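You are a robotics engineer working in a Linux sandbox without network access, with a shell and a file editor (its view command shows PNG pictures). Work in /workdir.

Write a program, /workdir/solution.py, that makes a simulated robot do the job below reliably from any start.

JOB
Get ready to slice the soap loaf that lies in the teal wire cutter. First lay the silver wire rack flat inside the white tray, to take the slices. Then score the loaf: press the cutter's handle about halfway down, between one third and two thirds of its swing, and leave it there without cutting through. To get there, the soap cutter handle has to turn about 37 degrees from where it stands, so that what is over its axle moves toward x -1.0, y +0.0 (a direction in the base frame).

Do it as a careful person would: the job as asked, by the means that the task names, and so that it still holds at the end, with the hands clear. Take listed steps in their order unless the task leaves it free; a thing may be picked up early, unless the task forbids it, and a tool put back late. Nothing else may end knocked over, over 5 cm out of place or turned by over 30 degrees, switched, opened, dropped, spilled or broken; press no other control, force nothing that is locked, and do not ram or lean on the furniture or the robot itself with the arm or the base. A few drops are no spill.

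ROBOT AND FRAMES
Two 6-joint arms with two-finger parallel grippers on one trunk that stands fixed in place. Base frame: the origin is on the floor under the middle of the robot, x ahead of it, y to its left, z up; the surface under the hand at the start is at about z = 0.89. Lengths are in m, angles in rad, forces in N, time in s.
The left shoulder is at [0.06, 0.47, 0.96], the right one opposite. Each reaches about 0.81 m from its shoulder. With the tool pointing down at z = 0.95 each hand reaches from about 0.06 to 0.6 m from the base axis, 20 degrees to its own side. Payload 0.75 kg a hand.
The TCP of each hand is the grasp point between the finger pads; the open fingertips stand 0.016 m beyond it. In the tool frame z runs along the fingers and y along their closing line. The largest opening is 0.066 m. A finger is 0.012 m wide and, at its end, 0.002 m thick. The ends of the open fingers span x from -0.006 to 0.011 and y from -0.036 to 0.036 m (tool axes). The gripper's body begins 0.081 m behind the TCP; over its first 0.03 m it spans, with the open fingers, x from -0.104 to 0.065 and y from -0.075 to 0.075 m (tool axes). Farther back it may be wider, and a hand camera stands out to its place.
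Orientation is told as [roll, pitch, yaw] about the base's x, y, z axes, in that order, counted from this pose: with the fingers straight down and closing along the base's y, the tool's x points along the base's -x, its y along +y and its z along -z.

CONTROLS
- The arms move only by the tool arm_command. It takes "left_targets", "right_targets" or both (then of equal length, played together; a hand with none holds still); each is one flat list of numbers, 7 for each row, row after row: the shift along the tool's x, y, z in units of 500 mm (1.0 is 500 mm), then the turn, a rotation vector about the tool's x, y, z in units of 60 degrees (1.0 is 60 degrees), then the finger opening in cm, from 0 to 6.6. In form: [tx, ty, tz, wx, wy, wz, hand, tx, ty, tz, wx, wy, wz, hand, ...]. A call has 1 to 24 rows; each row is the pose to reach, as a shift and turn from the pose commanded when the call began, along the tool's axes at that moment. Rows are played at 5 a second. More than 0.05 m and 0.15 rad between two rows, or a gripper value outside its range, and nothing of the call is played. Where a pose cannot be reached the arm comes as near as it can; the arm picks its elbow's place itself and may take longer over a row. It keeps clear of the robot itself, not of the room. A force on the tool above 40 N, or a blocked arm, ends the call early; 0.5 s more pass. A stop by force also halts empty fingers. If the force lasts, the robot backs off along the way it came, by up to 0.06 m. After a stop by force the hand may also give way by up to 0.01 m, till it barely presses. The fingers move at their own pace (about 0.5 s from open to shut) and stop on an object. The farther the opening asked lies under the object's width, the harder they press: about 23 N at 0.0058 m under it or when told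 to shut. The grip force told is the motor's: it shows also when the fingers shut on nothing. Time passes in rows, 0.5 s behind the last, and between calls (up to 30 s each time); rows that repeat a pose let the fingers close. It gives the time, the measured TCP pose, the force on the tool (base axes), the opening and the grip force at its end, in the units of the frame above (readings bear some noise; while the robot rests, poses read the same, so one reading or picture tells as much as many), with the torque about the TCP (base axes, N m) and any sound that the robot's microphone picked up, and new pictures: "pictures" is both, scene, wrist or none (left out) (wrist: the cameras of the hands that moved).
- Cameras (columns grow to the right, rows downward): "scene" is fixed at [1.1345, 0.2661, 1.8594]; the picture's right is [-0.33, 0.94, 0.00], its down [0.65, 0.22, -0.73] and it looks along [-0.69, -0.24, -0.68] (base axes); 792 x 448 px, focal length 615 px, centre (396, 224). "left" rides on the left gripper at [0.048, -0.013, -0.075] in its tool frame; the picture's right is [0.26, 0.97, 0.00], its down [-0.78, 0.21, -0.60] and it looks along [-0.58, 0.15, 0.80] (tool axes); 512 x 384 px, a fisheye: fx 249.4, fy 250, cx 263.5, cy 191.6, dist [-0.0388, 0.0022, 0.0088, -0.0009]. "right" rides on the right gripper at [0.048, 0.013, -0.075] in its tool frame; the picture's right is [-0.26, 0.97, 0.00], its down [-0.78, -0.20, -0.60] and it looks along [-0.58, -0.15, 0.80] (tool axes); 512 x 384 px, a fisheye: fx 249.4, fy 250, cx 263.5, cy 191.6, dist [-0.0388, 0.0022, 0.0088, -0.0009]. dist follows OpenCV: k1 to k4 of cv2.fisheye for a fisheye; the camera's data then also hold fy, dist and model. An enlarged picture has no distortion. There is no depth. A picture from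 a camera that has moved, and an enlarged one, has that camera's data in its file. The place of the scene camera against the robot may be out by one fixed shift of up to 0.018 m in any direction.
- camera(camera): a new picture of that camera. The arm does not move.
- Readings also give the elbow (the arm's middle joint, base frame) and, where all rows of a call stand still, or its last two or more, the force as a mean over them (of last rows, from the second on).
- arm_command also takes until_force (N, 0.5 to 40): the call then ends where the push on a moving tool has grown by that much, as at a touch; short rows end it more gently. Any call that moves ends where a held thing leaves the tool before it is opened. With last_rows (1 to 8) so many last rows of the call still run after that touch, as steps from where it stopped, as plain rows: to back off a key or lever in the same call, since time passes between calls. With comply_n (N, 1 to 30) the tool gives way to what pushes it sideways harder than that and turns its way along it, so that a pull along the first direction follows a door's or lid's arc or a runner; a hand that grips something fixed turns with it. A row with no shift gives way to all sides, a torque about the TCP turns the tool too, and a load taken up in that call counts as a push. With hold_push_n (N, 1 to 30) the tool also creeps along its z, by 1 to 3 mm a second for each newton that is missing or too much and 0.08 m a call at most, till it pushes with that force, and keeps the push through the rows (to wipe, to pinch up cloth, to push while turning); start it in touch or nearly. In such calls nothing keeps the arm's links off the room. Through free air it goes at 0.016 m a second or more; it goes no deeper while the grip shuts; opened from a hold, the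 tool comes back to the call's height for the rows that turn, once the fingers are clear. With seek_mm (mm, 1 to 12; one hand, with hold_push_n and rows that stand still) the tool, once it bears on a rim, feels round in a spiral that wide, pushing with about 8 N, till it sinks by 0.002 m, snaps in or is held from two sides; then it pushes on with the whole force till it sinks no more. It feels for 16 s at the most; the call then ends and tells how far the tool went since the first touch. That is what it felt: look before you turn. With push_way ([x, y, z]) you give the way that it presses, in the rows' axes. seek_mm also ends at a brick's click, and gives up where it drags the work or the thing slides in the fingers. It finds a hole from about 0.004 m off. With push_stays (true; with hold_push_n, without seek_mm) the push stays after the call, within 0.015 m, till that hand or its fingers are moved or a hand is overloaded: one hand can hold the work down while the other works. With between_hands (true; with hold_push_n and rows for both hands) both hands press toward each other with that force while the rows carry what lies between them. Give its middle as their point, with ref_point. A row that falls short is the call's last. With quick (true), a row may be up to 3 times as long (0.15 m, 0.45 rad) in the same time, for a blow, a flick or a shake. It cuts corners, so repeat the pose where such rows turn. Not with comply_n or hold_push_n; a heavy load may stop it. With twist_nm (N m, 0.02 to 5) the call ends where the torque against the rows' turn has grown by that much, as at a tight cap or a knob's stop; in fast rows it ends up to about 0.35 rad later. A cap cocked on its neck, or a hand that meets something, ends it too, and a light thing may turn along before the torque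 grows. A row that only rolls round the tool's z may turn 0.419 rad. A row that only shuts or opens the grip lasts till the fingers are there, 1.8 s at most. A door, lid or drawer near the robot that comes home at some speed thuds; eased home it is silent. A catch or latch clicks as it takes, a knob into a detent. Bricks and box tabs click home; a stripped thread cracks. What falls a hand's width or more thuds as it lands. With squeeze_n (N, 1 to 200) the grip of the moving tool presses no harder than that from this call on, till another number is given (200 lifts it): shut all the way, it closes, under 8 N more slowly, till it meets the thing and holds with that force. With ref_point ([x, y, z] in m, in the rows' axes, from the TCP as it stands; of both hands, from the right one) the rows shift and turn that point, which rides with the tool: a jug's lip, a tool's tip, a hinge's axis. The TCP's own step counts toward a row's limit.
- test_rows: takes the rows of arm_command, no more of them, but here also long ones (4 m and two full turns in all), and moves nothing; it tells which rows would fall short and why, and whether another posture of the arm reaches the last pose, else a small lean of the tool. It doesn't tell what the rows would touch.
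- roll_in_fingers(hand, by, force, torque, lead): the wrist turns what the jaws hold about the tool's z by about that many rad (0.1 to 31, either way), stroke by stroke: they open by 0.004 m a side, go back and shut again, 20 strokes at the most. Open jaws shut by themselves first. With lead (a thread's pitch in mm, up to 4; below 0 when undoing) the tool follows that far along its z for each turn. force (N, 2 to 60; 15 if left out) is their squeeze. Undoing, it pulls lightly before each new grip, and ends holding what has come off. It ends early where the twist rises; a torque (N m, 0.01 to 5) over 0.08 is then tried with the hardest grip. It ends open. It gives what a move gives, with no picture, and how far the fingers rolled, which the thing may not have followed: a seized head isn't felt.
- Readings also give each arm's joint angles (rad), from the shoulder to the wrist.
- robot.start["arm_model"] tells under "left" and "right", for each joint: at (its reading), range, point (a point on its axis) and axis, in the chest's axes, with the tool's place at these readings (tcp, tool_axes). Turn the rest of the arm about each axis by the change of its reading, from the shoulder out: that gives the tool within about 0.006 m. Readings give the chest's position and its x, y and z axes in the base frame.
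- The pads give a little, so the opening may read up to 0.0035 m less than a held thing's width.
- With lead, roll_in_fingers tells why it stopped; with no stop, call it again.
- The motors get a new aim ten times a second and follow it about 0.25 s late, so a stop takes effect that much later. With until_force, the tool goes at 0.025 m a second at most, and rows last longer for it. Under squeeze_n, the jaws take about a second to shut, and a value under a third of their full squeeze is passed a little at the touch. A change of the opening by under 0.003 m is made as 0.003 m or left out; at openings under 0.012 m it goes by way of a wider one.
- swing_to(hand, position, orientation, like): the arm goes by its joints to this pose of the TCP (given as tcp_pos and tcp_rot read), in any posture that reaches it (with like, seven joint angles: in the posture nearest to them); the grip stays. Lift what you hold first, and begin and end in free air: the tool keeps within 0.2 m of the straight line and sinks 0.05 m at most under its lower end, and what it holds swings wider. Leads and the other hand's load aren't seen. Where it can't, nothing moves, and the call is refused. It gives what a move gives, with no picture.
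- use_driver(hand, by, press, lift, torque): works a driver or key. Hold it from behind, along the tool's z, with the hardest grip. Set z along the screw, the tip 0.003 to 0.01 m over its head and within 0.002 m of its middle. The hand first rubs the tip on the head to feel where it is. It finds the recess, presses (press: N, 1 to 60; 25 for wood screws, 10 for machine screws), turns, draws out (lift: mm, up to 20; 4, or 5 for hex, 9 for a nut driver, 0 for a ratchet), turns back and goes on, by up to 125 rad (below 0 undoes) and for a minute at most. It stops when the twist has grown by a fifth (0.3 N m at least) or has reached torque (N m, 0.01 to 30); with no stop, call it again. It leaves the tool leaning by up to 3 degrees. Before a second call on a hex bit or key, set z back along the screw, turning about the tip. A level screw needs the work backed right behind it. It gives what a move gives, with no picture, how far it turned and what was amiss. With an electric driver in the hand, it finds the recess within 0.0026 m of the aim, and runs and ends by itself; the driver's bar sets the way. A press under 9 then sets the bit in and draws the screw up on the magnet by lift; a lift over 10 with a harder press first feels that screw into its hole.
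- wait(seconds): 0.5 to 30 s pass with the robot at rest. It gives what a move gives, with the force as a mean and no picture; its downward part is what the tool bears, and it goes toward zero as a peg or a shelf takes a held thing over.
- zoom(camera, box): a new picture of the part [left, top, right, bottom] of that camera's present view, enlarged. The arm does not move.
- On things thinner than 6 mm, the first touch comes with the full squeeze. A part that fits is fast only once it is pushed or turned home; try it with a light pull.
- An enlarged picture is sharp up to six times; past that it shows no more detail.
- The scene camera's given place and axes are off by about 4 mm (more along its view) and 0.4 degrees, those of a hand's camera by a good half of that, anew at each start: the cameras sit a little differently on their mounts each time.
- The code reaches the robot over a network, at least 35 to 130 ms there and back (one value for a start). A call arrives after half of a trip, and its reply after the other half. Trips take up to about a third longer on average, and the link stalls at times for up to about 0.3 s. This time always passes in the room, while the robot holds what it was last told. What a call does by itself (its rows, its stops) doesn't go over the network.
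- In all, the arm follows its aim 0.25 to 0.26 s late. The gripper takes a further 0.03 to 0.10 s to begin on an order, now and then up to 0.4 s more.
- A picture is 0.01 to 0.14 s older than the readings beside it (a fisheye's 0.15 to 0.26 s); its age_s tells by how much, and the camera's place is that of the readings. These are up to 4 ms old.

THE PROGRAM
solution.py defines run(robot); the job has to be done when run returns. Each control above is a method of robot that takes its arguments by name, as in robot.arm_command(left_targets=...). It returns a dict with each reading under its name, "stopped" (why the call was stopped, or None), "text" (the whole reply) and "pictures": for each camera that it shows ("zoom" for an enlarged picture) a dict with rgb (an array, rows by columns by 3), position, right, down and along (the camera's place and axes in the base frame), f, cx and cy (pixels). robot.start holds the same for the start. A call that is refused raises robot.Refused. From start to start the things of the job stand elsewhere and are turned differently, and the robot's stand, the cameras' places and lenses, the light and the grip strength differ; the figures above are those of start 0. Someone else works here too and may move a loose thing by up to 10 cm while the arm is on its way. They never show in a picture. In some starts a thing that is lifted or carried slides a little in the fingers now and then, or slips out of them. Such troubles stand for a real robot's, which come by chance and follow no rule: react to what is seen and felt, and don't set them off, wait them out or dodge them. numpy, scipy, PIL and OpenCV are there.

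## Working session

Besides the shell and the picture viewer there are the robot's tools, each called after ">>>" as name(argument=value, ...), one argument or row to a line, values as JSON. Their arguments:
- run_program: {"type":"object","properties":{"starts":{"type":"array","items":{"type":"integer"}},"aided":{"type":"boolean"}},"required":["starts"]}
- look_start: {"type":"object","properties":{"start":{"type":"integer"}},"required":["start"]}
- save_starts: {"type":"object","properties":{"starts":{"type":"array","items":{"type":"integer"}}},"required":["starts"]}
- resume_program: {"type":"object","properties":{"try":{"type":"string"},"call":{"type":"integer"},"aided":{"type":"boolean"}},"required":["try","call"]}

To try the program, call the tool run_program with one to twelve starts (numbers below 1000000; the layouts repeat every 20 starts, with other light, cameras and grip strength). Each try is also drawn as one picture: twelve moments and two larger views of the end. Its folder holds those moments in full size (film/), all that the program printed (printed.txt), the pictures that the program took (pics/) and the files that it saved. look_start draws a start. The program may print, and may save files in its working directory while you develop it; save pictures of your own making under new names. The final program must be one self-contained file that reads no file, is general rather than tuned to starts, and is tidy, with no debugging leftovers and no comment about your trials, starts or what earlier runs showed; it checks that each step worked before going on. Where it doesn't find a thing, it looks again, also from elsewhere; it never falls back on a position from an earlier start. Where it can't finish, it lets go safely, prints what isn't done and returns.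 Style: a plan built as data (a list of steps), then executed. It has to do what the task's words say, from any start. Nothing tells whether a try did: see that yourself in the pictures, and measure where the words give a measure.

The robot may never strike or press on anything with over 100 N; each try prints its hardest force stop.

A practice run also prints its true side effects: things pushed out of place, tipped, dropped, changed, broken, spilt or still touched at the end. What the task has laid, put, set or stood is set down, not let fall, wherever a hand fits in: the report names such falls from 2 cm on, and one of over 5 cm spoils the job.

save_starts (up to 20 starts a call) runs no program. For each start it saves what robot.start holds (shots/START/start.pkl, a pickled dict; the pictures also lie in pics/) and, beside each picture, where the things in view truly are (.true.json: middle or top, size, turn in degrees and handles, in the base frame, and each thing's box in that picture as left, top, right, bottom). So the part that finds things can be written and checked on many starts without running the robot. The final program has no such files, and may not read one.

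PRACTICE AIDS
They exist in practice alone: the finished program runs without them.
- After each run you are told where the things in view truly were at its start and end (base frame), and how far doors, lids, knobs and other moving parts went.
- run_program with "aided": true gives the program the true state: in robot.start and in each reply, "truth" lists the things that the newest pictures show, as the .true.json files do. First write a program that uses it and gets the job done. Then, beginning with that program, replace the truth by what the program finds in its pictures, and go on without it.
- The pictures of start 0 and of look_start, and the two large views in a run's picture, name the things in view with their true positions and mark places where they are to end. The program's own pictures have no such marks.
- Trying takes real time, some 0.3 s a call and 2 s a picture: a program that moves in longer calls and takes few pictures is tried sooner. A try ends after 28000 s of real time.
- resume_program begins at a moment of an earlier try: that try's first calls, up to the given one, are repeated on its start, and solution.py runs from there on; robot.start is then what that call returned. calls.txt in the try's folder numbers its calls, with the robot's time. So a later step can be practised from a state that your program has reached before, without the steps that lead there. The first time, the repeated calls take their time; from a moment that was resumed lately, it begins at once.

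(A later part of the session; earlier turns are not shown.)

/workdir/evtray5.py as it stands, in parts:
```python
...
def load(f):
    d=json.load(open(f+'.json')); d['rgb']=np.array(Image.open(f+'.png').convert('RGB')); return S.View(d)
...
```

>>> run_program(
  starts=[146,147,148,149,150,151,152,153,154,155,156,161],
)

```text
start 146: the program ran to its end; ended at 106 s after 61 calls; force stops 0; side effects: none; picture: runs/036_start146/film.png
truly, at the start (base frame, m): wire drying rack middle [0.661, -0.229, 0.901], turned -23.0 degrees; white drying tray top [0.383, -0.183, 0.894], turned 92.0 degrees; soap cutter handle middle [0.636, 0.25, 1.049], turned to 74.0 degrees (shut 0.0, open 74.0); alcohol spray bottle trigger middle [0.38, -0.459, 1.07], turned to -0.0 degrees (shut 0.0, open 20.0); alcohol spray bottle middle [0.38, -0.49, 1.002], turned -90.0 degrees; eleventh wire peg middle [0.559, 0.398, 1.138], turned to -0.0 degrees (shut 0.0, open 360.0); tenth wire peg middle [0.559, 0.37, 1.138], turned to -0.0 degrees (shut 0.0, open 360.0); soap loaf middle [0.471, 0.561, 0.939], turned -166.0 degrees; soap loaf middle [0.442, 0.654, 0.939], turned -166.0 degrees; soap loaf middle [0.519, 0.253, 0.954], turned 90.0 degrees; wire soap cutter middle [0.474, 0.25, 0.922], turned 90.0 degrees; drying tray middle [0.383, -0.183, 0.901], turned 92.0 degrees
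truly, at the end (base frame, m): wire drying rack middle [0.379, -0.187, 0.905], turned -91.0 degrees; white drying tray top [0.382, -0.183, 0.894], turned 92.0 degrees; soap cutter handle middle [0.558, 0.25, 1.047], turned to 37.5 degrees (shut 0.0, open 74.0); alcohol spray bottle trigger middle [0.38, -0.459, 1.07], turned to -0.0 degrees (shut 0.0, open 20.0); tenth wire peg middle [0.444, 0.37, 1.073], turned to -0.0 degrees (shut 0.0, open 360.0); ninth wire peg middle [0.444, 0.341, 1.073], turned to 0.0 degrees (shut 0.0, open 360.0); alcohol spray bottle middle [0.38, -0.49, 1.002], turned -90.0 degrees; eighth wire peg middle [0.444, 0.313, 1.073], turned to -0.0 degrees (shut 0.0, open 360.0); seventh wire peg middle [0.444, 0.284, 1.073], turned to -0.0 degrees (shut 0.0, open 360.0); soap loaf middle [0.471, 0.561, 0.939], turned -166.0 degrees; fourth wire peg middle [0.444, 0.198, 1.073], turned to -0.0 degrees (shut 0.0, open 360.0); soap loaf middle [0.442, 0.654, 0.939], turned -166.0 degrees; third wire peg middle [0.444, 0.17, 1.073], turned to -0.0 degrees (shut 0.0, open 360.0); second wire peg middle [0.444, 0.141, 1.073], turned to -0.0 degrees (shut 0.0, open 360.0); soap loaf middle [0.518, 0.253, 0.954], turned 90.0 degrees; first wire peg middle [0.444, 0.113, 1.073], turned to 0.0 degrees (shut 0.0, open 360.0)
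truly, parts that move: soap cutter handle turns from 0 (shut) to 74 (open) degrees: 74 at the start, 37.2 to 74.2 on the way, 37.5 at the end; alcohol spray bottle trigger turns from 0 (shut) to 20 (open) degrees: -0 at the start, -0 to -0 on the way, -0 at the end; eleventh wire peg turns from 0 (shut) to 360 (open) degrees: -0 at the start, -0 to -0 on the way, -0 at the end; tenth wire peg turns from 0 (shut) to 360 (open) degrees: -0 at the start, -0 to -0 on the way, -0 at the end; kitchen scale tare button slides from 0 (shut) to 2 (open) mm: -0 at the start, -0 to -0 on the way, -0 at the end; ninth wire peg turns from 0 (shut) to 360 (open) degrees: 0 at the start, 0 to 0 on the way, 0 at the end; eighth wire peg turns from 0 (shut) to 360 (open) degrees: -0 at the start, -0 to -0 on the way, -0 at the end; seventh wire peg turns from 0 (shut) to 360 (open) degrees: -0 at the start, -0 to -0 on the way, -0 at the end
Done: lay the wire rack flat inside the tray
Done: press the cutter's handle halfway down

start 147: the program ran to its end; ended at 212 s after 112 calls; force stops 0; side effects: none; picture: runs/036_start147/film.png
truly, at the start (base frame, m): wire drying rack middle [0.652, -0.292, 0.901], turned 101.0 degrees; white drying tray top [0.422, -0.295, 0.894], turned 88.0 degrees; soap cutter handle middle [0.636, 0.1, 1.049], turned to 74.0 degrees (shut 0.0, open 74.0); alcohol spray bottle trigger middle [0.38, -0.609, 1.07], turned to -0.0 degrees (shut 0.0, open 20.0); soap loaf middle [0.442, 0.504, 0.939], turned -166.0 degrees; alcohol spray bottle middle [0.38, -0.64, 1.002], turned -90.0 degrees; soap loaf middle [0.471, 0.411, 0.939], turned -166.0 degrees; eleventh wire peg middle [0.559, 0.248, 1.138], turned to -0.0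 degrees (shut 0.0, open 360.0); drying tray middle [0.422, -0.295, 0.901], turned 88.0 degrees; tenth wire peg middle [0.559, 0.22, 1.138], turned to -0.0 degrees (shut 0.0, open 360.0); scrap tub middle [0.4, 0.74, 0.93], turned 93.0 degrees; ninth wire peg middle [0.559, 0.191, 1.138], turned to 0.0 degrees (shut 0.0, open 360.0); eighth wire peg middle [0.559, 0.163, 1.138], turned to -0.0 degrees (shut 0.0, open 360.0); seventh wire peg middle [0.559, 0.134, 1.138], turned to -0.0 degrees (shut 0.0, open 360.0); sixth wire peg middle [0.559, 0.105, 1.138], turned to 0.0 degrees (shut 0.0, open 360.0)
truly, at the end (base frame, m): wire drying rack middle [0.424, -0.285, 0.905], turned 88.0 degrees; white drying tray top [0.412, -0.296, 0.894], turned 87.0 degrees; soap cutter handle middle [0.559, 0.1, 1.048], turned to 38.0 degrees (shut 0.0, open 74.0); alcohol spray bottle trigger middle [0.38, -0.609, 1.07], turned to -0.0 degrees (shut 0.0, open 20.0); alcohol spray bottle middle [0.38, -0.64, 1.002], turned -90.0 degrees; soap loaf middle [0.442, 0.504, 0.939], turned -166.0 degrees; tenth wire peg middle [0.445, 0.22, 1.075], turned to -0.0 degrees (shut 0.0, open 360.0); soap loaf middle [0.471, 0.411, 0.939], turned -166.0 degrees; ninth wire peg middle [0.445, 0.191, 1.075], turned to 0.0 degrees (shut 0.0, open 360.0); eighth wire peg middle [0.445, 0.163, 1.075], turned to -0.0 degrees (shut 0.0, open 360.0); drying tray middle [0.412, -0.296, 0.901], turned 87.0 degrees
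truly, parts that move: soap cutter handle turns from 0 (shut) to 74 (open) degrees: 74 at the start, 37.9 to 74.3 on the way, 38 at the end; alcohol spray bottle trigger turns from 0 (shut) to 20 (open) degrees: -0 at the start, -0 to -0 on the way, -0 at the end; eleventh wire peg turns from 0 (shut) to 360 (open) degrees: -0 at the start, -0 to -0 on the way, -0 at the end; tenth wire peg turns from 0 (shut) to 360 (open) degrees: -0 at the start, -0 to -0 on the way, -0 at the end; ninth wire peg turns from 0 (shut) to 360 (open) degrees: 0 at the start, 0 to 0 on the way, 0 at the end; eighth wire peg turns from 0 (shut) to 360 (open) degrees: -0 at the start, -0 to -0 on the way, -0 at the end; seventh wire peg turns from 0 (shut) to 360 (open) degrees: -0 at the start, -0 to -0 on the way, -0 at the end; sixth wire peg turns from 0 (shut) to 360 (open) degrees: 0 at the start, 0 to 0 on the way, 0 at the end
Trouble: the rack has moved
Done: lay the wire rack flat inside the tray
Done: press the cutter's handle halfway down

start 148: the program ran to its end; ended at 131 s after 78 calls; force stops 0; side effects: none; picture: runs/036_start148/film.png
truly, at the start (base frame, m): wire drying rack middle [0.654, -0.24, 0.901], turned -126.0 degrees; white drying tray top [0.39, -0.25, 0.894], turned 90.0 degrees; soap cutter handle middle [0.636, 0.15, 1.049], turned to 74.0 degrees (shut 0.0, open 74.0); alcohol spray bottle trigger middle [0.38, -0.559, 1.07], turned to -0.0 degrees (shut 0.0, open 20.0); alcohol spray bottle middle [0.38, -0.59, 1.002], turned -90.0 degrees; soap loaf middle [0.442, 0.554, 0.939], turned -166.0 degrees; soap loaf middle [0.471, 0.461, 0.939], turned -166.0 degrees; drying tray middle [0.39, -0.25, 0.901], turned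 90.0 degrees; scrap tub middle [0.4, 0.79, 0.93], turned 93.0 degrees; soap loaf middle [0.519, 0.153, 0.954], turned 90.0 degrees
truly, at the end (base frame, m): wire drying rack middle [0.394, -0.247, 0.905], turned -90.0 degrees; white drying tray top [0.39, -0.25, 0.894], turned 90.0 degrees; soap cutter handle middle [0.559, 0.15, 1.048], turned to 37.9 degrees (shut 0.0, open 74.0); alcohol spray bottle trigger middle [0.38, -0.559, 1.07], turned to -0.0 degrees (shut 0.0, open 20.0); alcohol spray bottle middle [0.38, -0.59, 1.002], turned -90.0 degrees; tenth wire peg middle [0.445, 0.27, 1.074], turned to -0.0 degrees (shut 0.0, open 360.0); ninth wire peg middle [0.445, 0.241, 1.074], turned to 0.0 degrees (shut 0.0, open 360.0); soap loaf middle [0.442, 0.554, 0.939], turned -166.0 degrees; soap loaf middle [0.471, 0.461, 0.939], turned -166.0 degrees; eighth wire peg middle [0.445, 0.213, 1.074], turned to -0.0 degrees (shut 0.0, open 360.0); seventh wire peg middle [0.445, 0.184, 1.074], turned to -0.0 degrees (shut 0.0, open 360.0); drying tray middle [0.39, -0.25, 0.901], turned 90.0 degrees; fourth wire peg middle [0.445, 0.098, 1.074], turned to -0.0 degrees (shut 0.0, open 360.0); scrap tub middle [0.4, 0.79, 0.93], turned 93.0 degrees; third wire peg middle [0.445, 0.07, 1.074], turned to -0.0 degrees (shut 0.0, open 360.0)
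truly, parts that move: soap cutter handle turns from 0 (shut) to 74 (open) degrees: 74 at the start, 37.6 to 74 on the way, 37.9 at the end; alcohol spray bottle trigger turns from 0 (shut) to 20 (open) degrees: -0 at the start, -0 to -0 on the way, -0 at the end; kitchen scale tare button slides from 0 (shut) to 2 (open) mm: -0 at the start, -0 to -0 on the way, -0 at the end; second wire peg turns from 0 (shut) to 360 (open) degrees: -0 at the start, -0 to -0 on the way, -0 at the end; third wire peg turns from 0 (shut) to 360 (open) degrees: -0 at the start, -0 to -0 on the way, -0 at the end; eleventh wire peg turns from 0 (shut) to 360 (open) degrees: -0 at the start, -0 to -0 on the way, -0 at the end; ninth wire peg turns from 0 (shut) to 360 (open) degrees: 0 at the start, 0 to 0 on the way, 0 at the end; eighth wire peg turns from 0 (shut) to 360 (open) degrees: -0 at the start, -0 to -0 on the way, -0 at the end
Done: lay the wire rack flat inside the tray
Trouble: the fingers do not line up with the handle
Done: press the cutter's handle halfway down

start 149: the program ran to its end; ended at 260 s after 139 calls; force stops 1, the hardest at 40 N; side effects: none; picture: runs/036_start149/film.png
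truly, at the start (base frame, m): wire drying rack middle [0.634, -0.316, 0.901], turned -118.0 degrees; white drying tray top [0.39, -0.3, 0.894], turned 90.0 degrees; soap cutter handle middle [0.636, 0.1, 1.049], turned to 74.0 degrees (shut 0.0, open 74.0); alcohol spray bottle trigger middle [0.38, -0.609, 1.07], turned to -0.0 degrees (shut 0.0, open 20.0); soap loaf middle [0.442, 0.504, 0.939], turned -166.0 degrees; alcohol spray bottle middle [0.38, -0.64, 1.002], turned -90.0 degrees; soap loaf middle [0.471, 0.411, 0.939], turned -166.0 degrees; drying tray middle [0.39, -0.3, 0.901], turned 90.0 degrees; scrap tub middle [0.4, 0.74, 0.93], turned 93.0 degrees
truly, at the end (base frame, m): wire drying rack middle [0.392, -0.3, 0.905], turned -82.0 degrees; white drying tray top [0.39, -0.3, 0.894], turned 90.0 degrees; soap cutter handle middle [0.561, 0.1, 1.048], turned to 38.7 degrees (shut 0.0, open 74.0); alcohol spray bottle trigger middle [0.38, -0.609, 1.07], turned to -0.0 degrees (shut 0.0, open 20.0); alcohol spray bottle middle [0.38, -0.64, 1.002], turned -90.0 degrees; eleventh wire peg middle [0.447, 0.248, 1.076], turned to -0.0 degrees (shut 0.0, open 360.0); soap loaf middle [0.442, 0.504, 0.939], turned -166.0 degrees; tenth wire peg middle [0.447, 0.22, 1.076], turned to -0.0 degrees (shut 0.0, open 360.0); soap loaf middle [0.471, 0.411, 0.939], turned -166.0 degrees; ninth wire peg middle [0.447, 0.191, 1.076], turned to 0.0 degrees (shut 0.0, open 360.0); drying tray middle [0.39, -0.3, 0.901], turned 90.0 degrees; seventh wire peg middle [0.447, 0.134, 1.076], turned to -0.0 degrees (shut 0.0, open 360.0); scrap tub middle [0.4, 0.74, 0.93], turned 93.0 degrees
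truly, parts that move: soap cutter handle turns from 0 (shut) to 74 (open) degrees: 74 at the start, 38.7 to 74.1 on the way, 38.7 at the end; alcohol spray bottle trigger turns from 0 (shut) to 20 (open) degrees: -0 at the start, -0 to -0 on the way, -0 at the end; kitchen scale tare button slides from 0 (shut) to 2 (open) mm: -0 at the start, -0 to -0 on the way, -0 at the end; first wire peg turns from 0 (shut) to 360 (open) degrees: 0 at the start, 0 to 0 on the way, 0 at the end; second wire peg turns from 0 (shut) to 360 (open) degrees: -0 at the start, -0 to -0 on the way, -0 at the end; third wire peg turns from 0 (shut) to 360 (open) degrees: -0 at the start, -0 to -0 on the way, -0 at the end; eleventh wire peg turns from 0 (shut) to 360 (open) degrees: -0 at the start, -0 to -0 on the way, -0 at the end; tenth wire peg turns from 0 (shut) to 360 (open) degrees: -0 at the start, -0 to -0 on the way, -0 at the end
Trouble: the rack has moved
Trouble: the right arm was stopped: stopped in row 5 (right hand): the held thing left the tool; the commanded pose is now the measured one
Done: lay the wire rack flat inside the tray
Done: press the cutter's handle halfway down

start 150: the program ran to its end; ended at 109 s after 63 calls; force stops 1, the hardest at 40 N; side effects: none; picture: runs/036_start150/film.png
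truly, at the start (base frame, m): wire drying rack middle [0.592, -0.219, 0.901], turned -96.0 degrees; white drying tray top [0.363, -0.239, 0.894], turned 96.0 degrees; soap cutter handle middle [0.636, 0.15, 1.049], turned to 74.0 degrees (shut 0.0, open 74.0); alcohol spray bottle trigger middle [0.38, -0.559, 1.07], turned to -0.0 degrees (shut 0.0, open 20.0); alcohol spray bottle middle [0.38, -0.59, 1.002], turned -90.0 degrees; soap loaf middle [0.442, 0.554, 0.939], turned -166.0 degrees; soap loaf middle [0.471, 0.461, 0.939], turned -166.0 degrees; eleventh wire peg middle [0.559, 0.298, 1.138], turned to -0.0 degrees (shut 0.0, open 360.0); tenth wire peg middle [0.559, 0.27, 1.138], turned to -0.0 degrees (shut 0.0, open 360.0); ninth wire peg middle [0.559, 0.241, 1.138], turned to 0.0 degrees (shut 0.0, open 360.0); drying tray middle [0.363, -0.239, 0.901], turned 96.0 degrees; eighth wire peg middle [0.559, 0.213, 1.138], turned to -0.0 degrees (shut 0.0, open 360.0); seventh wire peg middle [0.559, 0.184, 1.138], turned to -0.0 degrees (shut 0.0, open 360.0); sixth wire peg middle [0.559, 0.155, 1.138], turned to 0.0 degrees (shut 0.0, open 360.0); scrap tub middle [0.4, 0.79, 0.93], turned 93.0 degrees; fifth wire peg middle [0.559, 0.127, 1.138], turned to 0.0 degrees (shut 0.0, open 360.0)
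truly, at the end (base frame, m): wire drying rack middle [0.368, -0.24, 0.905], turned -84.0 degrees; white drying tray top [0.363, -0.239, 0.894], turned 96.0 degrees; soap cutter handle middle [0.56, 0.15, 1.048], turned to 38.2 degrees (shut 0.0, open 74.0); alcohol spray bottle trigger middle [0.38, -0.559, 1.07], turned to -0.0 degrees (shut 0.0, open 20.0); eleventh wire peg middle [0.445, 0.298, 1.075], turned to -0.0 degrees (shut 0.0, open 360.0); alcohol spray bottle middle [0.38, -0.59, 1.002], turned -90.0 degrees; tenth wire peg middle [0.445, 0.27, 1.075], turned to -0.0 degrees (shut 0.0, open 360.0); ninth wire peg middle [0.445, 0.241, 1.075], turned to 0.0 degrees (shut 0.0, open 360.0); soap loaf middle [0.442, 0.554, 0.939], turned -166.0 degrees; soap loaf middle [0.471, 0.461, 0.939], turned -166.0 degrees; eighth wire peg middle [0.445, 0.213, 1.075], turned to -0.0 degrees (shut 0.0, open 360.0); seventh wire peg middle [0.445, 0.184, 1.075], turned to -0.0 degrees (shut 0.0, open 360.0); sixth wire peg middle [0.445, 0.156, 1.075], turned to 0.0 degrees (shut 0.0, open 360.0); drying tray middle [0.363, -0.239, 0.901], turned 96.0 degrees; fifth wire peg middle [0.445, 0.127, 1.075], turned to 0.0 degrees (shut 0.0, open 360.0); fourth wire peg middle [0.445, 0.098, 1.075], turned to -0.0 degrees (shut 0.0, open 360.0)
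truly, parts that move: soap cutter handle turns from 0 (shut) to 74 (open) degrees: 74 at the start, 38.2 to 74.5 on the way, 38.2 at the end; alcohol spray bottle trigger turns from 0 (shut) to 20 (open) degrees: -0 at the start, -0 to -0 on the way, -0 at the end; eleventh wire peg turns from 0 (shut) to 360 (open) degrees: -0 at the start, -0 to -0 on the way, -0 at the end; tenth wire peg turns from 0 (shut) to 360 (open) degrees: -0 at the start, -0 to -0 on the way, -0 at the end; ninth wire peg turns from 0 (shut) to 360 (open) degrees: 0 at the start, 0 to 0 on the way, 0 at the end; eighth wire peg turns from 0 (shut) to 360 (open) degrees: -0 at the start, -0 to -0 on the way, -0 at the end; seventh wire peg turns from 0 (shut) to 360 (open) degrees: -0 at the start, -0 to -0 on the way, -0 at the end; sixth wire peg turns from 0 (shut) to 360 (open) degrees: 0 at the start, 0 to 0 on the way, 0 at the end
Done: lay the wire rack flat inside the tray
Done: press the cutter's handle halfway down

start 151: the program ran to its end; ended at 169 s after 95 calls; force stops 0; side effects: none; picture: runs/036_start151/film.png
truly, at the start (base frame, m): wire drying rack middle [0.663, -0.086, 0.901], turned -176.0 degrees; white drying tray top [0.39, -0.2, 0.894], turned 90.0 degrees; soap cutter handle middle [0.636, 0.2, 1.049], turned to 74.0 degrees (shut 0.0, open 74.0); alcohol spray bottle trigger middle [0.38, -0.509, 1.07], turned to -0.0 degrees (shut 0.0, open 20.0); alcohol spray bottle middle [0.38, -0.54, 1.002], turned -90.0 degrees; soap loaf middle [0.471, 0.511, 0.939], turned -166.0 degrees; soap loaf middle [0.442, 0.604, 0.939], turned -166.0 degrees; drying tray middle [0.39, -0.2, 0.901], turned 90.0 degrees; soap loaf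 middle [0.519, 0.203, 0.954], turned 90.0 degrees; wire soap cutter middle [0.474, 0.2, 0.922], turned 90.0 degrees
truly, at the end (base frame, m): wire drying rack middle [0.394, -0.198, 0.905], turned -88.0 degrees; white drying tray top [0.39, -0.2, 0.894], turned 90.0 degrees; soap cutter handle middle [0.56, 0.2, 1.048], turned to 38.6 degrees (shut 0.0, open 74.0); alcohol spray bottle trigger middle [0.38, -0.509, 1.07], turned to -0.0 degrees (shut 0.0, open 20.0); alcohol spray bottle middle [0.38, -0.54, 1.002], turned -90.0 degrees; tenth wire peg middle [0.446, 0.32, 1.076], turned to -0.0 degrees (shut 0.0, open 360.0); ninth wire peg middle [0.446, 0.291, 1.076], turned to 0.0 degrees (shut 0.0, open 360.0); eighth wire peg middle [0.446, 0.263, 1.076], turned to -0.0 degrees (shut 0.0, open 360.0); seventh wire peg middle [0.446, 0.234, 1.076], turned to -0.0 degrees (shut 0.0, open 360.0); soap loaf middle [0.471, 0.511, 0.939], turned -166.0 degrees; sixth wire peg middle [0.446, 0.205, 1.076], turned to 0.0 degrees (shut 0.0, open 360.0); soap loaf middle [0.442, 0.604, 0.939], turned -166.0 degrees; fourth wire peg middle [0.446, 0.148, 1.076], turned to -0.0 degrees (shut 0.0, open 360.0); third wire peg middle [0.446, 0.12, 1.076], turned to -0.0 degrees (shut 0.0, open 360.0); drying tray middle [0.39, -0.2, 0.901], turned 90.0 degrees; soap loaf middle [0.518, 0.203, 0.954], turned 90.0 degrees
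truly, parts that move: soap cutter handle turns from 0 (shut) to 74 (open) degrees: 74 at the start, 38 to 74.1 on the way, 38.6 at the end; alcohol spray bottle trigger turns from 0 (shut) to 20 (open) degrees: -0 at the start, -0 to -0 on the way, -0 at the end; first wire peg turns from 0 (shut) to 360 (open) degrees: 0 at the start, 0 to 0 on the way, 0 at the end; second wire peg turns from 0 (shut) to 360 (open) degrees: -0 at the start, -0 to -0 on the way, -0 at the end; kitchen scale tare button slides from 0 (shut) to 2 (open) mm: -0 at the start, -0 to -0 on the way, -0 at the end; tenth wire peg turns from 0 (shut) to 360 (open) degrees: -0 at the start, -0 to -0 on the way, -0 at the end; ninth wire peg turns from 0 (shut) to 360 (open) degrees: 0 at the start, 0 to 0 on the way, 0 at the end; eleventh wire peg turns from 0 (shut) to 360 (open) degrees: -0 at the start, -0 to -0 on the way, -0 at the end
Done: lay the wire rack flat inside the tray
Done: press the cutter's handle halfway down

start 152: the program ran to its end; ended at 132 s after 65 calls; force stops 0; side effects: wire drying rack was let fall 3 cm into its place; picture: runs/036_start152/film.png
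truly, at the start (base frame, m): wire drying rack middle [0.652, -0.235, 0.901], turned 150.0 degrees; white drying tray top [0.359, -0.305, 0.894], turned -85.0 degrees; soap cutter handle middle [0.636, 0.1, 1.049], turned to 74.0 degrees (shut 0.0, open 74.0); alcohol spray bottle trigger middle [0.38, -0.609, 1.07], turned to -0.0 degrees (shut 0.0, open 20.0); soap loaf middle [0.442, 0.504, 0.939], turned -166.0 degrees; alcohol spray bottle middle [0.38, -0.64, 1.002], turned -90.0 degrees; soap loaf middle [0.471, 0.411, 0.939], turned -166.0 degrees; drying tray middle [0.359, -0.305, 0.901], turned -85.0 degrees; scrap tub middle [0.4, 0.74, 0.93], turned 93.0 degrees
truly, at the end (base frame, m): wire drying rack middle [0.359, -0.3, 0.905], turned 90.0 degrees; white drying tray top [0.359, -0.305, 0.894], turned -85.0 degrees; soap cutter handle middle [0.559, 0.1, 1.047], turned to 37.7 degrees (shut 0.0, open 74.0); alcohol spray bottle trigger middle [0.38, -0.609, 1.07], turned to -0.0 degrees (shut 0.0, open 20.0); alcohol spray bottle middle [0.38, -0.64, 1.002], turned -90.0 degrees; soap loaf middle [0.442, 0.504, 0.939], turned -166.0 degrees; tenth wire peg middle [0.444, 0.22, 1.074], turned to -0.0 degrees (shut 0.0, open 360.0); soap loaf middle [0.471, 0.411, 0.939], turned -166.0 degrees; ninth wire peg middle [0.444, 0.191, 1.074], turned to 0.0 degrees (shut 0.0, open 360.0); drying tray middle [0.359, -0.305, 0.901], turned -85.0 degrees; eighth wire peg middle [0.444, 0.163, 1.074], turned to -0.0 degrees (shut 0.0, open 360.0); seventh wire peg middle [0.444, 0.134, 1.074], turned to -0.0 degrees (shut 0.0, open 360.0); scrap tub middle [0.4, 0.74, 0.93], turned 93.0 degrees
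truly, parts that move: soap cutter handle turns from 0 (shut) to 74 (open) degrees: 74 at the start, 37.5 to 74.5 on the way, 37.7 at the end; alcohol spray bottle trigger turns from 0 (shut) to 20 (open) degrees: -0 at the start, -0 to -0 on the way, -0 at the end; kitchen scale tare button slides from 0 (shut) to 2 (open) mm: -0 at the start, -0 to -0 on the way, -0 at the end; ninth wire peg turns from 0 (shut) to 360 (open) degrees: 0 at the start, 0 to 0 on the way, 0 at the end; tenth wire peg turns from 0 (shut) to 360 (open) degrees: -0 at the start, -0 to -0 on the way, -0 at the end; eighth wire peg turns from 0 (shut) to 360 (open) degrees: -0 at the start, -0 to -0 on the way, -0 at the end; eleventh wire peg turns from 0 (shut) to 360 (open) degrees: -0 at the start, -0 to -0 on the way, -0 at the end; seventh wire peg turns from 0 (shut) to 360 (open) degrees: -0 at the start, -0 to -0 on the way, -0 at the end
Trouble: the rack has moved
Trouble: the right arm was stopped: stopped in row 3 (right hand): the held thing left the tool; the commanded pose is now the measured one
Done: lay the wire rack flat inside the tray
Done: press the cutter's handle halfway down

start 153: the program ran to its end; ended at 111 s after 62 calls; force stops 0; side effects: none; picture: runs/036_start153/film.png
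truly, at the start (base frame, m): wire drying rack middle [0.684, -0.299, 0.901], turned -22.0 degrees; white drying tray top [0.39, -0.3, 0.894], turned 90.0 degrees; soap cutter handle middle [0.636, 0.1, 1.049], turned to 74.0 degrees (shut 0.0, open 74.0); alcohol spray bottle trigger middle [0.38, -0.609, 1.07], turned to -0.0 degrees (shut 0.0, open 20.0); soap loaf middle [0.442, 0.504, 0.939], turned -166.0 degrees; alcohol spray bottle middle [0.38, -0.64, 1.002], turned -90.0 degrees; soap loaf middle [0.471, 0.411, 0.939], turned -166.0 degrees; drying tray middle [0.39, -0.3, 0.901], turned 90.0 degrees; scrap tub middle [0.4, 0.74, 0.93], turned 93.0 degrees
truly, at the end (base frame, m): wire drying rack middle [0.401, -0.299, 0.905], turned -92.0 degrees; white drying tray top [0.39, -0.3, 0.894], turned 90.0 degrees; soap cutter handle middle [0.56, 0.1, 1.048], turned to 38.6 degrees (shut 0.0, open 74.0); alcohol spray bottle trigger middle [0.38, -0.609, 1.07], turned to -0.0 degrees (shut 0.0, open 20.0); alcohol spray bottle middle [0.38, -0.64, 1.002], turned -90.0 degrees; soap loaf middle [0.442, 0.504, 0.939], turned -166.0 degrees; tenth wire peg middle [0.446, 0.22, 1.076], turned to -0.0 degrees (shut 0.0, open 360.0); soap loaf middle [0.471, 0.411, 0.939], turned -166.0 degrees; ninth wire peg middle [0.446, 0.191, 1.076], turned to 0.0 degrees (shut 0.0, open 360.0); drying tray middle [0.39, -0.3, 0.901], turned 90.0 degrees; eighth wire peg middle [0.446, 0.163, 1.076], turned to -0.0 degrees (shut 0.0, open 360.0); seventh wire peg middle [0.446, 0.134, 1.076], turned to -0.0 degrees (shut 0.0, open 360.0); scrap tub middle [0.4, 0.74, 0.93], turned 93.0 degrees
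truly, parts that move: soap cutter handle turns from 0 (shut) to 74 (open) degrees: 74 at the start, 38.5 to 74.4 on the way, 38.6 at the end; alcohol spray bottle trigger turns from 0 (shut) to 20 (open) degrees: -0 at the start, -0 to -0 on the way, -0 at the end; kitchen scale tare button slides from 0 (shut) to 2 (open) mm: -0 at the start, -0 to -0 on the way, -0 at the end; first wire peg turns from 0 (shut) to 360 (open) degrees: 0 at the start, 0 to 0 on the way, 0 at the end; tenth wire peg turns from 0 (shut) to 360 (open) degrees: -0 at the start, -0 to -0 on the way, -0 at the end; ninth wire peg turns from 0 (shut) to 360 (open) degrees: 0 at the start, 0 to 0 on the way, 0 at the end; eleventh wire peg turns from 0 (shut) to 360 (open) degrees: -0 at the start, -0 to -0 on the way, -0 at the end; eighth wire peg turns from 0 (shut) to 360 (open) degrees: -0 at the start, -0 to -0 on the way, -0 at the end
Done: lay the wire rack flat inside the tray
Done: press the cutter's handle halfway down

start 154: the program ran to its end; ended at 125 s after 74 calls; force stops 1, the hardest at 40 N; side effects: none; picture: runs/036_start154/film.png
truly, at the start (base frame, m): wire drying rack middle [0.61, -0.25, 0.901], turned -104.0 degrees; white drying tray top [0.369, -0.334, 0.894], turned -87.0 degrees; soap cutter handle middle [0.636, 0.1, 1.049], turned to 74.0 degrees (shut 0.0, open 74.0); alcohol spray bottle trigger middle [0.38, -0.609, 1.07], turned to -0.0 degrees (shut 0.0, open 20.0); soap loaf middle [0.442, 0.504, 0.939], turned -166.0 degrees; alcohol spray bottle middle [0.38, -0.64, 1.002], turned -90.0 degrees; soap loaf middle [0.471, 0.411, 0.939], turned -166.0 degrees; drying tray middle [0.369, -0.334, 0.901], turned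 -87.0 degrees; tenth wire peg middle [0.559, 0.22, 1.138], turned to -0.0 degrees (shut 0.0, open 360.0); scrap tub middle [0.4, 0.74, 0.93], turned 93.0 degrees; ninth wire peg middle [0.559, 0.191, 1.138], turned to 0.0 degrees (shut 0.0, open 360.0); seventh wire peg middle [0.559, 0.134, 1.138], turned to -0.0 degrees (shut 0.0, open 360.0); sixth wire peg middle [0.559, 0.105, 1.138], turned to 0.0 degrees (shut 0.0, open 360.0)
truly, at the end (base frame, m): wire drying rack middle [0.37, -0.331, 0.905], turned -91.0 degrees; white drying tray top [0.369, -0.334, 0.894], turned -87.0 degrees; soap cutter handle middle [0.562, 0.1, 1.049], turned to 39.2 degrees (shut 0.0, open 74.0); alcohol spray bottle trigger middle [0.38, -0.609, 1.07], turned to -0.0 degrees (shut 0.0, open 20.0); alcohol spray bottle middle [0.38, -0.64, 1.002], turned -90.0 degrees; soap loaf middle [0.442, 0.504, 0.939], turned -166.0 degrees; tenth wire peg middle [0.448, 0.22, 1.078], turned to -0.0 degrees (shut 0.0, open 360.0); soap loaf middle [0.471, 0.411, 0.939], turned -166.0 degrees; drying tray middle [0.369, -0.334, 0.901], turned -87.0 degrees; ninth wire peg middle [0.448, 0.191, 1.078], turned to 0.0 degrees (shut 0.0, open 360.0); eighth wire peg middle [0.448, 0.163, 1.078], turned to -0.0 degrees (shut 0.0, open 360.0); seventh wire peg middle [0.448, 0.134, 1.078], turned to -0.0 degrees (shut 0.0, open 360.0); scrap tub middle [0.4, 0.74, 0.93], turned 93.0 degrees; sixth wire peg middle [0.448, 0.105, 1.078], turned to 0.0 degrees (shut 0.0, open 360.0); fifth wire peg middle [0.448, 0.077, 1.078], turned to 0.0 degrees (shut 0.0, open 360.0)
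truly, parts that move: soap cutter handle turns from 0 (shut) to 74 (open) degrees: 74 at the start, 39.2 to 74.1 on the way, 39.2 at the end; alcohol spray bottle trigger turns from 0 (shut) to 20 (open) degrees: -0 at the start, -0 to -0 on the way, -0 at the end; tenth wire peg turns from 0 (shut) to 360 (open) degrees: -0 at the start, -0 to -0 on the way, -0 at the end; ninth wire peg turns from 0 (shut) to 360 (open) degrees: 0 at the start, 0 to 0 on the way, 0 at the end; seventh wire peg turns from 0 (shut) to 360 (open) degrees: -0 at the start, -0 to -0 on the way, -0 at the end; sixth wire peg turns from 0 (shut) to 360 (open) degrees: 0 at the start, 0 to 0 on the way, 0 at the end; first wire peg turns from 0 (shut) to 360 (open) degrees: 0 at the start, 0 to 0 on the way, 0 at the end; second wire peg turns from 0 (shut) to 360 (open) degrees: -0 at the start, -0 to -0 on the way, -0 at the end
Done: lay the wire rack flat inside the tray
Done: press the cutter's handle halfway down

start 155: the program ran to its end; ended at 120 s after 69 calls; force stops 0; side effects: none; picture: runs/036_start155/film.png
truly, at the start (base frame, m): wire drying rack middle [0.7, -0.302, 0.901], turned -48.0 degrees; white drying tray top [0.39, -0.3, 0.894], turned 90.0 degrees; soap cutter handle middle [0.636, 0.1, 1.049], turned to 74.0 degrees (shut 0.0, open 74.0); soap loaf middle [0.442, 0.504, 0.939], turned -166.0 degrees; alcohol spray bottle middle [0.38, -0.64, 1.002], turned -90.0 degrees; soap loaf middle [0.471, 0.411, 0.939], turned -166.0 degrees; drying tray middle [0.39, -0.3, 0.901], turned 90.0 degrees; scrap tub middle [0.4, 0.74, 0.93], turned 93.0 degrees
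truly, at the end (base frame, m): wire drying rack middle [0.397, -0.305, 0.905], turned -86.0 degrees; white drying tray top [0.39, -0.3, 0.894], turned 90.0 degrees; soap cutter handle middle [0.561, 0.1, 1.048], turned to 39.0 degrees (shut 0.0, open 74.0); alcohol spray bottle trigger middle [0.38, -0.609, 1.07], turned to -0.0 degrees (shut 0.0, open 20.0); alcohol spray bottle middle [0.38, -0.64, 1.002], turned -90.0 degrees; soap loaf middle [0.442, 0.504, 0.939], turned -166.0 degrees; soap loaf middle [0.471, 0.411, 0.939], turned -166.0 degrees; tenth wire peg middle [0.447, 0.22, 1.077], turned to -0.0 degrees (shut 0.0, open 360.0); ninth wire peg middle [0.447, 0.191, 1.077], turned to 0.0 degrees (shut 0.0, open 360.0); drying tray middle [0.39, -0.3, 0.901], turned 90.0 degrees; eighth wire peg middle [0.447, 0.163, 1.077], turned to -0.0 degrees (shut 0.0, open 360.0); scrap tub middle [0.4, 0.74, 0.93], turned 93.0 degrees; fifth wire peg middle [0.447, 0.077, 1.077], turned to 0.0 degrees (shut 0.0, open 360.0)
truly, parts that move: soap cutter handle turns from 0 (shut) to 74 (open) degrees: 74 at the start, 38.8 to 74.3 on the way, 39 at the end; alcohol spray bottle trigger turns from 0 (shut) to 20 (open) degrees: -0 at the start, -0 to -0 on the way, -0 at the end; kitchen scale tare button slides from 0 (shut) to 2 (open) mm: -0 at the start, -0 to -0 on the way, -0 at the end; first wire peg turns from 0 (shut) to 360 (open) degrees: 0 at the start, 0 to 0 on the way, 0 at the end; second wire peg turns from 0 (shut) to 360 (open) degrees: -0 at the start, -0 to -0 on the way, -0 at the end; ninth wire peg turns from 0 (shut) to 360 (open) degrees: 0 at the start, 0 to 0 on the way, 0 at the end; tenth wire peg turns from 0 (shut) to 360 (open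) degrees: -0 at the start, -0 to -0 on the way, -0 at the end; eighth wire peg turns from 0 (shut) to 360 (open) degrees: -0 at the start, -0 to -0 on the way, -0 at the end
Done: lay the wire rack flat inside the tray
Done: press the cutter's handle halfway down

start 156: the program ran to its end; ended at 141 s after 75 calls; force stops 1, the hardest at 40 N; side effects: none; picture: runs/036_start156/film.png
truly, at the start (base frame, m): wire drying rack middle [0.659, -0.358, 0.901], turned -163.0 degrees; white drying tray top [0.355, -0.321, 0.894], turned 88.0 degrees; soap cutter handle middle [0.636, 0.1, 1.049], turned to 74.0 degrees (shut 0.0, open 74.0); alcohol spray bottle trigger middle [0.38, -0.609, 1.07], turned to -0.0 degrees (shut 0.0, open 20.0); soap loaf middle [0.442, 0.504, 0.939], turned -166.0 degrees; alcohol spray bottle middle [0.38, -0.64, 1.002], turned -90.0 degrees; soap loaf middle [0.471, 0.411, 0.939], turned -166.0 degrees; drying tray middle [0.355, -0.321, 0.901], turned 88.0 degrees; scrap tub middle [0.4, 0.74, 0.93], turned 93.0 degrees
truly, at the end (base frame, m): wire drying rack middle [0.356, -0.32, 0.905], turned -90.0 degrees; white drying tray top [0.355, -0.321, 0.894], turned 88.0 degrees; soap cutter handle middle [0.561, 0.1, 1.048], turned to 39.1 degrees (shut 0.0, open 74.0); alcohol spray bottle trigger middle [0.38, -0.609, 1.07], turned to -0.0 degrees (shut 0.0, open 20.0); alcohol spray bottle middle [0.38, -0.64, 1.002], turned -90.0 degrees; soap loaf middle [0.442, 0.504, 0.939], turned -166.0 degrees; tenth wire peg middle [0.448, 0.22, 1.077], turned to -0.0 degrees (shut 0.0, open 360.0); soap loaf middle [0.471, 0.411, 0.939], turned -166.0 degrees; ninth wire peg middle [0.448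, 0.191, 1.077], turned to 0.0 degrees (shut 0.0, open 360.0); drying tray middle [0.355, -0.321, 0.901], turned 88.0 degrees; eighth wire peg middle [0.448, 0.163, 1.077], turned to -0.0 degrees (shut 0.0, open 360.0); seventh wire peg middle [0.448, 0.134, 1.077], turned to -0.0 degrees (shut 0.0, open 360.0); scrap tub middle [0.4, 0.74, 0.93], turned 93.0 degrees
truly, parts that move: soap cutter handle turns from 0 (shut) to 74 (open) degrees: 74 at the start, 39.1 to 74.4 on the way, 39.1 at the end; alcohol spray bottle trigger turns from 0 (shut) to 20 (open) degrees: -0 at the start, -0 to -0 on the way, -0 at the end; kitchen scale tare button slides from 0 (shut) to 2 (open) mm: -0 at the start, -0 to -0 on the way, -0 at the end; first wire peg turns from 0 (shut) to 360 (open) degrees: 0 at the start, 0 to 0 on the way, 0 at the end; second wire peg turns from 0 (shut) to 360 (open) degrees: -0 at the start, -0 to -0 on the way, -0 at the end; eighth wire peg turns from 0 (shut) to 360 (open) degrees: -0 at the start, -0 to -0 on the way, -0 at the end; third wire peg turns from 0 (shut) to 360 (open) degrees: -0 at the start, -0 to -0 on the way, -0 at the end; fourth wire peg turns from 0 (shut) to 360 (open) degrees: -0 at the start, -0 to -0 on the way, -0 at the end
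Trouble: the rack has moved
Done: lay the wire rack flat inside the tray
Done: press the cutter's handle halfway down

start 161: the program ran to its end; ended at 155 s after 87 calls; force stops 1, the hardest at 40 N; side effects: none; picture: runs/036_start161/film.png
truly, at the start (base frame, m): wire drying rack middle [0.697, -0.253, 0.901], turned -92.0 degrees; white drying tray top [0.39, -0.3, 0.894], turned 90.0 degrees; soap cutter handle middle [0.636, 0.1, 1.049], turned to 74.0 degrees (shut 0.0, open 74.0); alcohol spray bottle trigger middle [0.38, -0.609, 1.07], turned to -0.0 degrees (shut 0.0, open 20.0); soap loaf middle [0.442, 0.504, 0.939], turned -166.0 degrees; alcohol spray bottle middle [0.38, -0.64, 1.002], turned -90.0 degrees; soap loaf middle [0.471, 0.411, 0.939], turned -166.0 degrees; drying tray middle [0.39, -0.3, 0.901], turned 90.0 degrees; tenth wire peg middle [0.559, 0.22, 1.138], turned to -0.0 degrees (shut 0.0, open 360.0); ninth wire peg middle [0.559, 0.191, 1.138], turned to 0.0 degrees (shut 0.0, open 360.0); scrap tub middle [0.4, 0.74, 0.93], turned 93.0 degrees; seventh wire peg middle [0.559, 0.134, 1.138], turned to -0.0 degrees (shut 0.0, open 360.0)
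truly, at the end (base frame, m): wire drying rack middle [0.395, -0.299, 0.905], turned -91.0 degrees; white drying tray top [0.39, -0.3, 0.894], turned 90.0 degrees; soap cutter handle middle [0.561, 0.1, 1.048], turned to 38.8 degrees (shut 0.0, open 74.0); alcohol spray bottle trigger middle [0.38, -0.609, 1.07], turned to -0.0 degrees (shut 0.0, open 20.0); alcohol spray bottle middle [0.38, -0.64, 1.002], turned -90.0 degrees; soap loaf middle [0.442, 0.504, 0.939], turned -166.0 degrees; tenth wire peg middle [0.447, 0.22, 1.077], turned to -0.0 degrees (shut 0.0, open 360.0); soap loaf middle [0.471, 0.411, 0.939], turned -166.0 degrees; ninth wire peg middle [0.447, 0.191, 1.077], turned to 0.0 degrees (shut 0.0, open 360.0); drying tray middle [0.39, -0.3, 0.901], turned 90.0 degrees; eighth wire peg middle [0.447, 0.163, 1.077], turned to -0.0 degrees (shut 0.0, open 360.0); seventh wire peg middle [0.447, 0.134, 1.077], turned to -0.0 degrees (shut 0.0, open 360.0); scrap tub middle [0.4, 0.74, 0.93], turned 93.0 degrees; sixth wire peg middle [0.447, 0.105, 1.077], turned to 0.0 degrees (shut 0.0, open 360.0)
truly, parts that move: soap cutter handle turns from 0 (shut) to 74 (open) degrees: 74 at the start, 38.8 to 74.8 on the way, 38.8 at the end; alcohol spray bottle trigger turns from 0 (shut) to 20 (open) degrees: -0 at the start, -0 to -0 on the way, -0 at the end; tenth wire peg turns from 0 (shut) to 360 (open) degrees: -0 at the start, -0 to -0 on the way, -0 at the end; ninth wire peg turns from 0 (shut) to 360 (open) degrees: 0 at the start, 0 to 0 on the way, 0 at the end; seventh wire peg turns from 0 (shut) to 360 (open) degrees: -0 at the start, -0 to -0 on the way, -0 at the end; second wire peg turns from 0 (shut) to 360 (open) degrees: -0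 at the start, -0 to -0 on the way, -0 at the end; third wire peg turns from 0 (shut) to 360 (open) degrees: -0 at the start, -0 to -0 on the way, -0 at the end; fourth wire peg turns from 0 (shut) to 360 (open) degrees: -0 at the start, -0 to -0 on the way, -0 at the end
Done: lay the wire rack flat inside the tray
Done: press the cutter's handle halfway down
```

```bash
cd /workdir && cp solution.py solution_v5_12of12.py && ls runs/036_start148/pics/*left.png && sed -n '45,78p' runs/036_start148/calls.txt | tr '\n' ';' && python - <<'EOF'
import glob, json, numpy as np
from PIL import Image
fs=sorted(glob.glob('runs/036_start148/pics/*left.png'))[1:]
W=Image.new('RGB',(384*5,288*2))
for i,f in enumerate(fs[:10]):
    W.paste(Image.open(f).convert('RGB').resize((384,288)),((i%5)*384,(i//5)*288))
    print(f[-12:],np.round(json.load(open(f[:-4]+'.json'))['position'],4))
W.save('m0.png')
EOF
```

```text
runs/036_start148/pics/000_left.png
runs/036_start148/pics/057_left.png
runs/036_start148/pics/059_left.png
runs/036_start148/pics/062_left.png
runs/036_start148/pics/064_left.png
runs/036_start148/pics/066_left.png
runs/036_start148/pics/076_left.png
runs/036_start148/pics/078_left.png
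runs/036_start148/pics/081_left.png
runs/036_start148/pics/083_left.png
runs/036_start148/pics/086_left.png
45 68.8 s camera;46 74.3 s arm_command;47 74.3 s camera;48 77.5 s arm_command;49 77.5 s camera;50 79.9 s arm_command;51 79.9 s camera;52 82.5 s arm_command;53 82.5 s camera;54 84.9 s arm_command;55 84.9 s camera;56 87.1 s arm_command;57 88.8 s arm_command;58 91.3 s arm_command;59 95.3 s arm_command;60 95.3 s camera;61 100.9 s arm_command;62 100.9 s camera;63 104.1 s arm_command;64 104.1 s camera;65 106.7 s arm_command;66 106.7 s camera;67 109.3 s arm_command;68 109.3 s camera;69 112.5 s arm_command;70 112.5 s camera;71 115.3 s arm_command;72 116.8 s arm_command;73 121.8 s arm_command;74 122.9 s arm_command;75 124.7 s arm_command;76 127.2 s arm_command;77 131.2 s arm_command;78 131.2 s camera;057_left.png [0.4711 0.3208 1.2701]
059_left.png [0.5315 0.2948 1.2455]
062_left.png [0.529  0.298  1.2298]
064_left.png [0.5211 0.3075 1.2455]
066_left.png [0.5169 0.3095 1.2626]
076_left.png [0.4701 0.3209 1.2695]
078_left.png [0.5278 0.2985 1.2477]
081_left.png [0.5299 0.3074 1.2312]
083_left.png [0.5231 0.3104 1.2462]
086_left.png [0.545  0.2882 1.2429]
```

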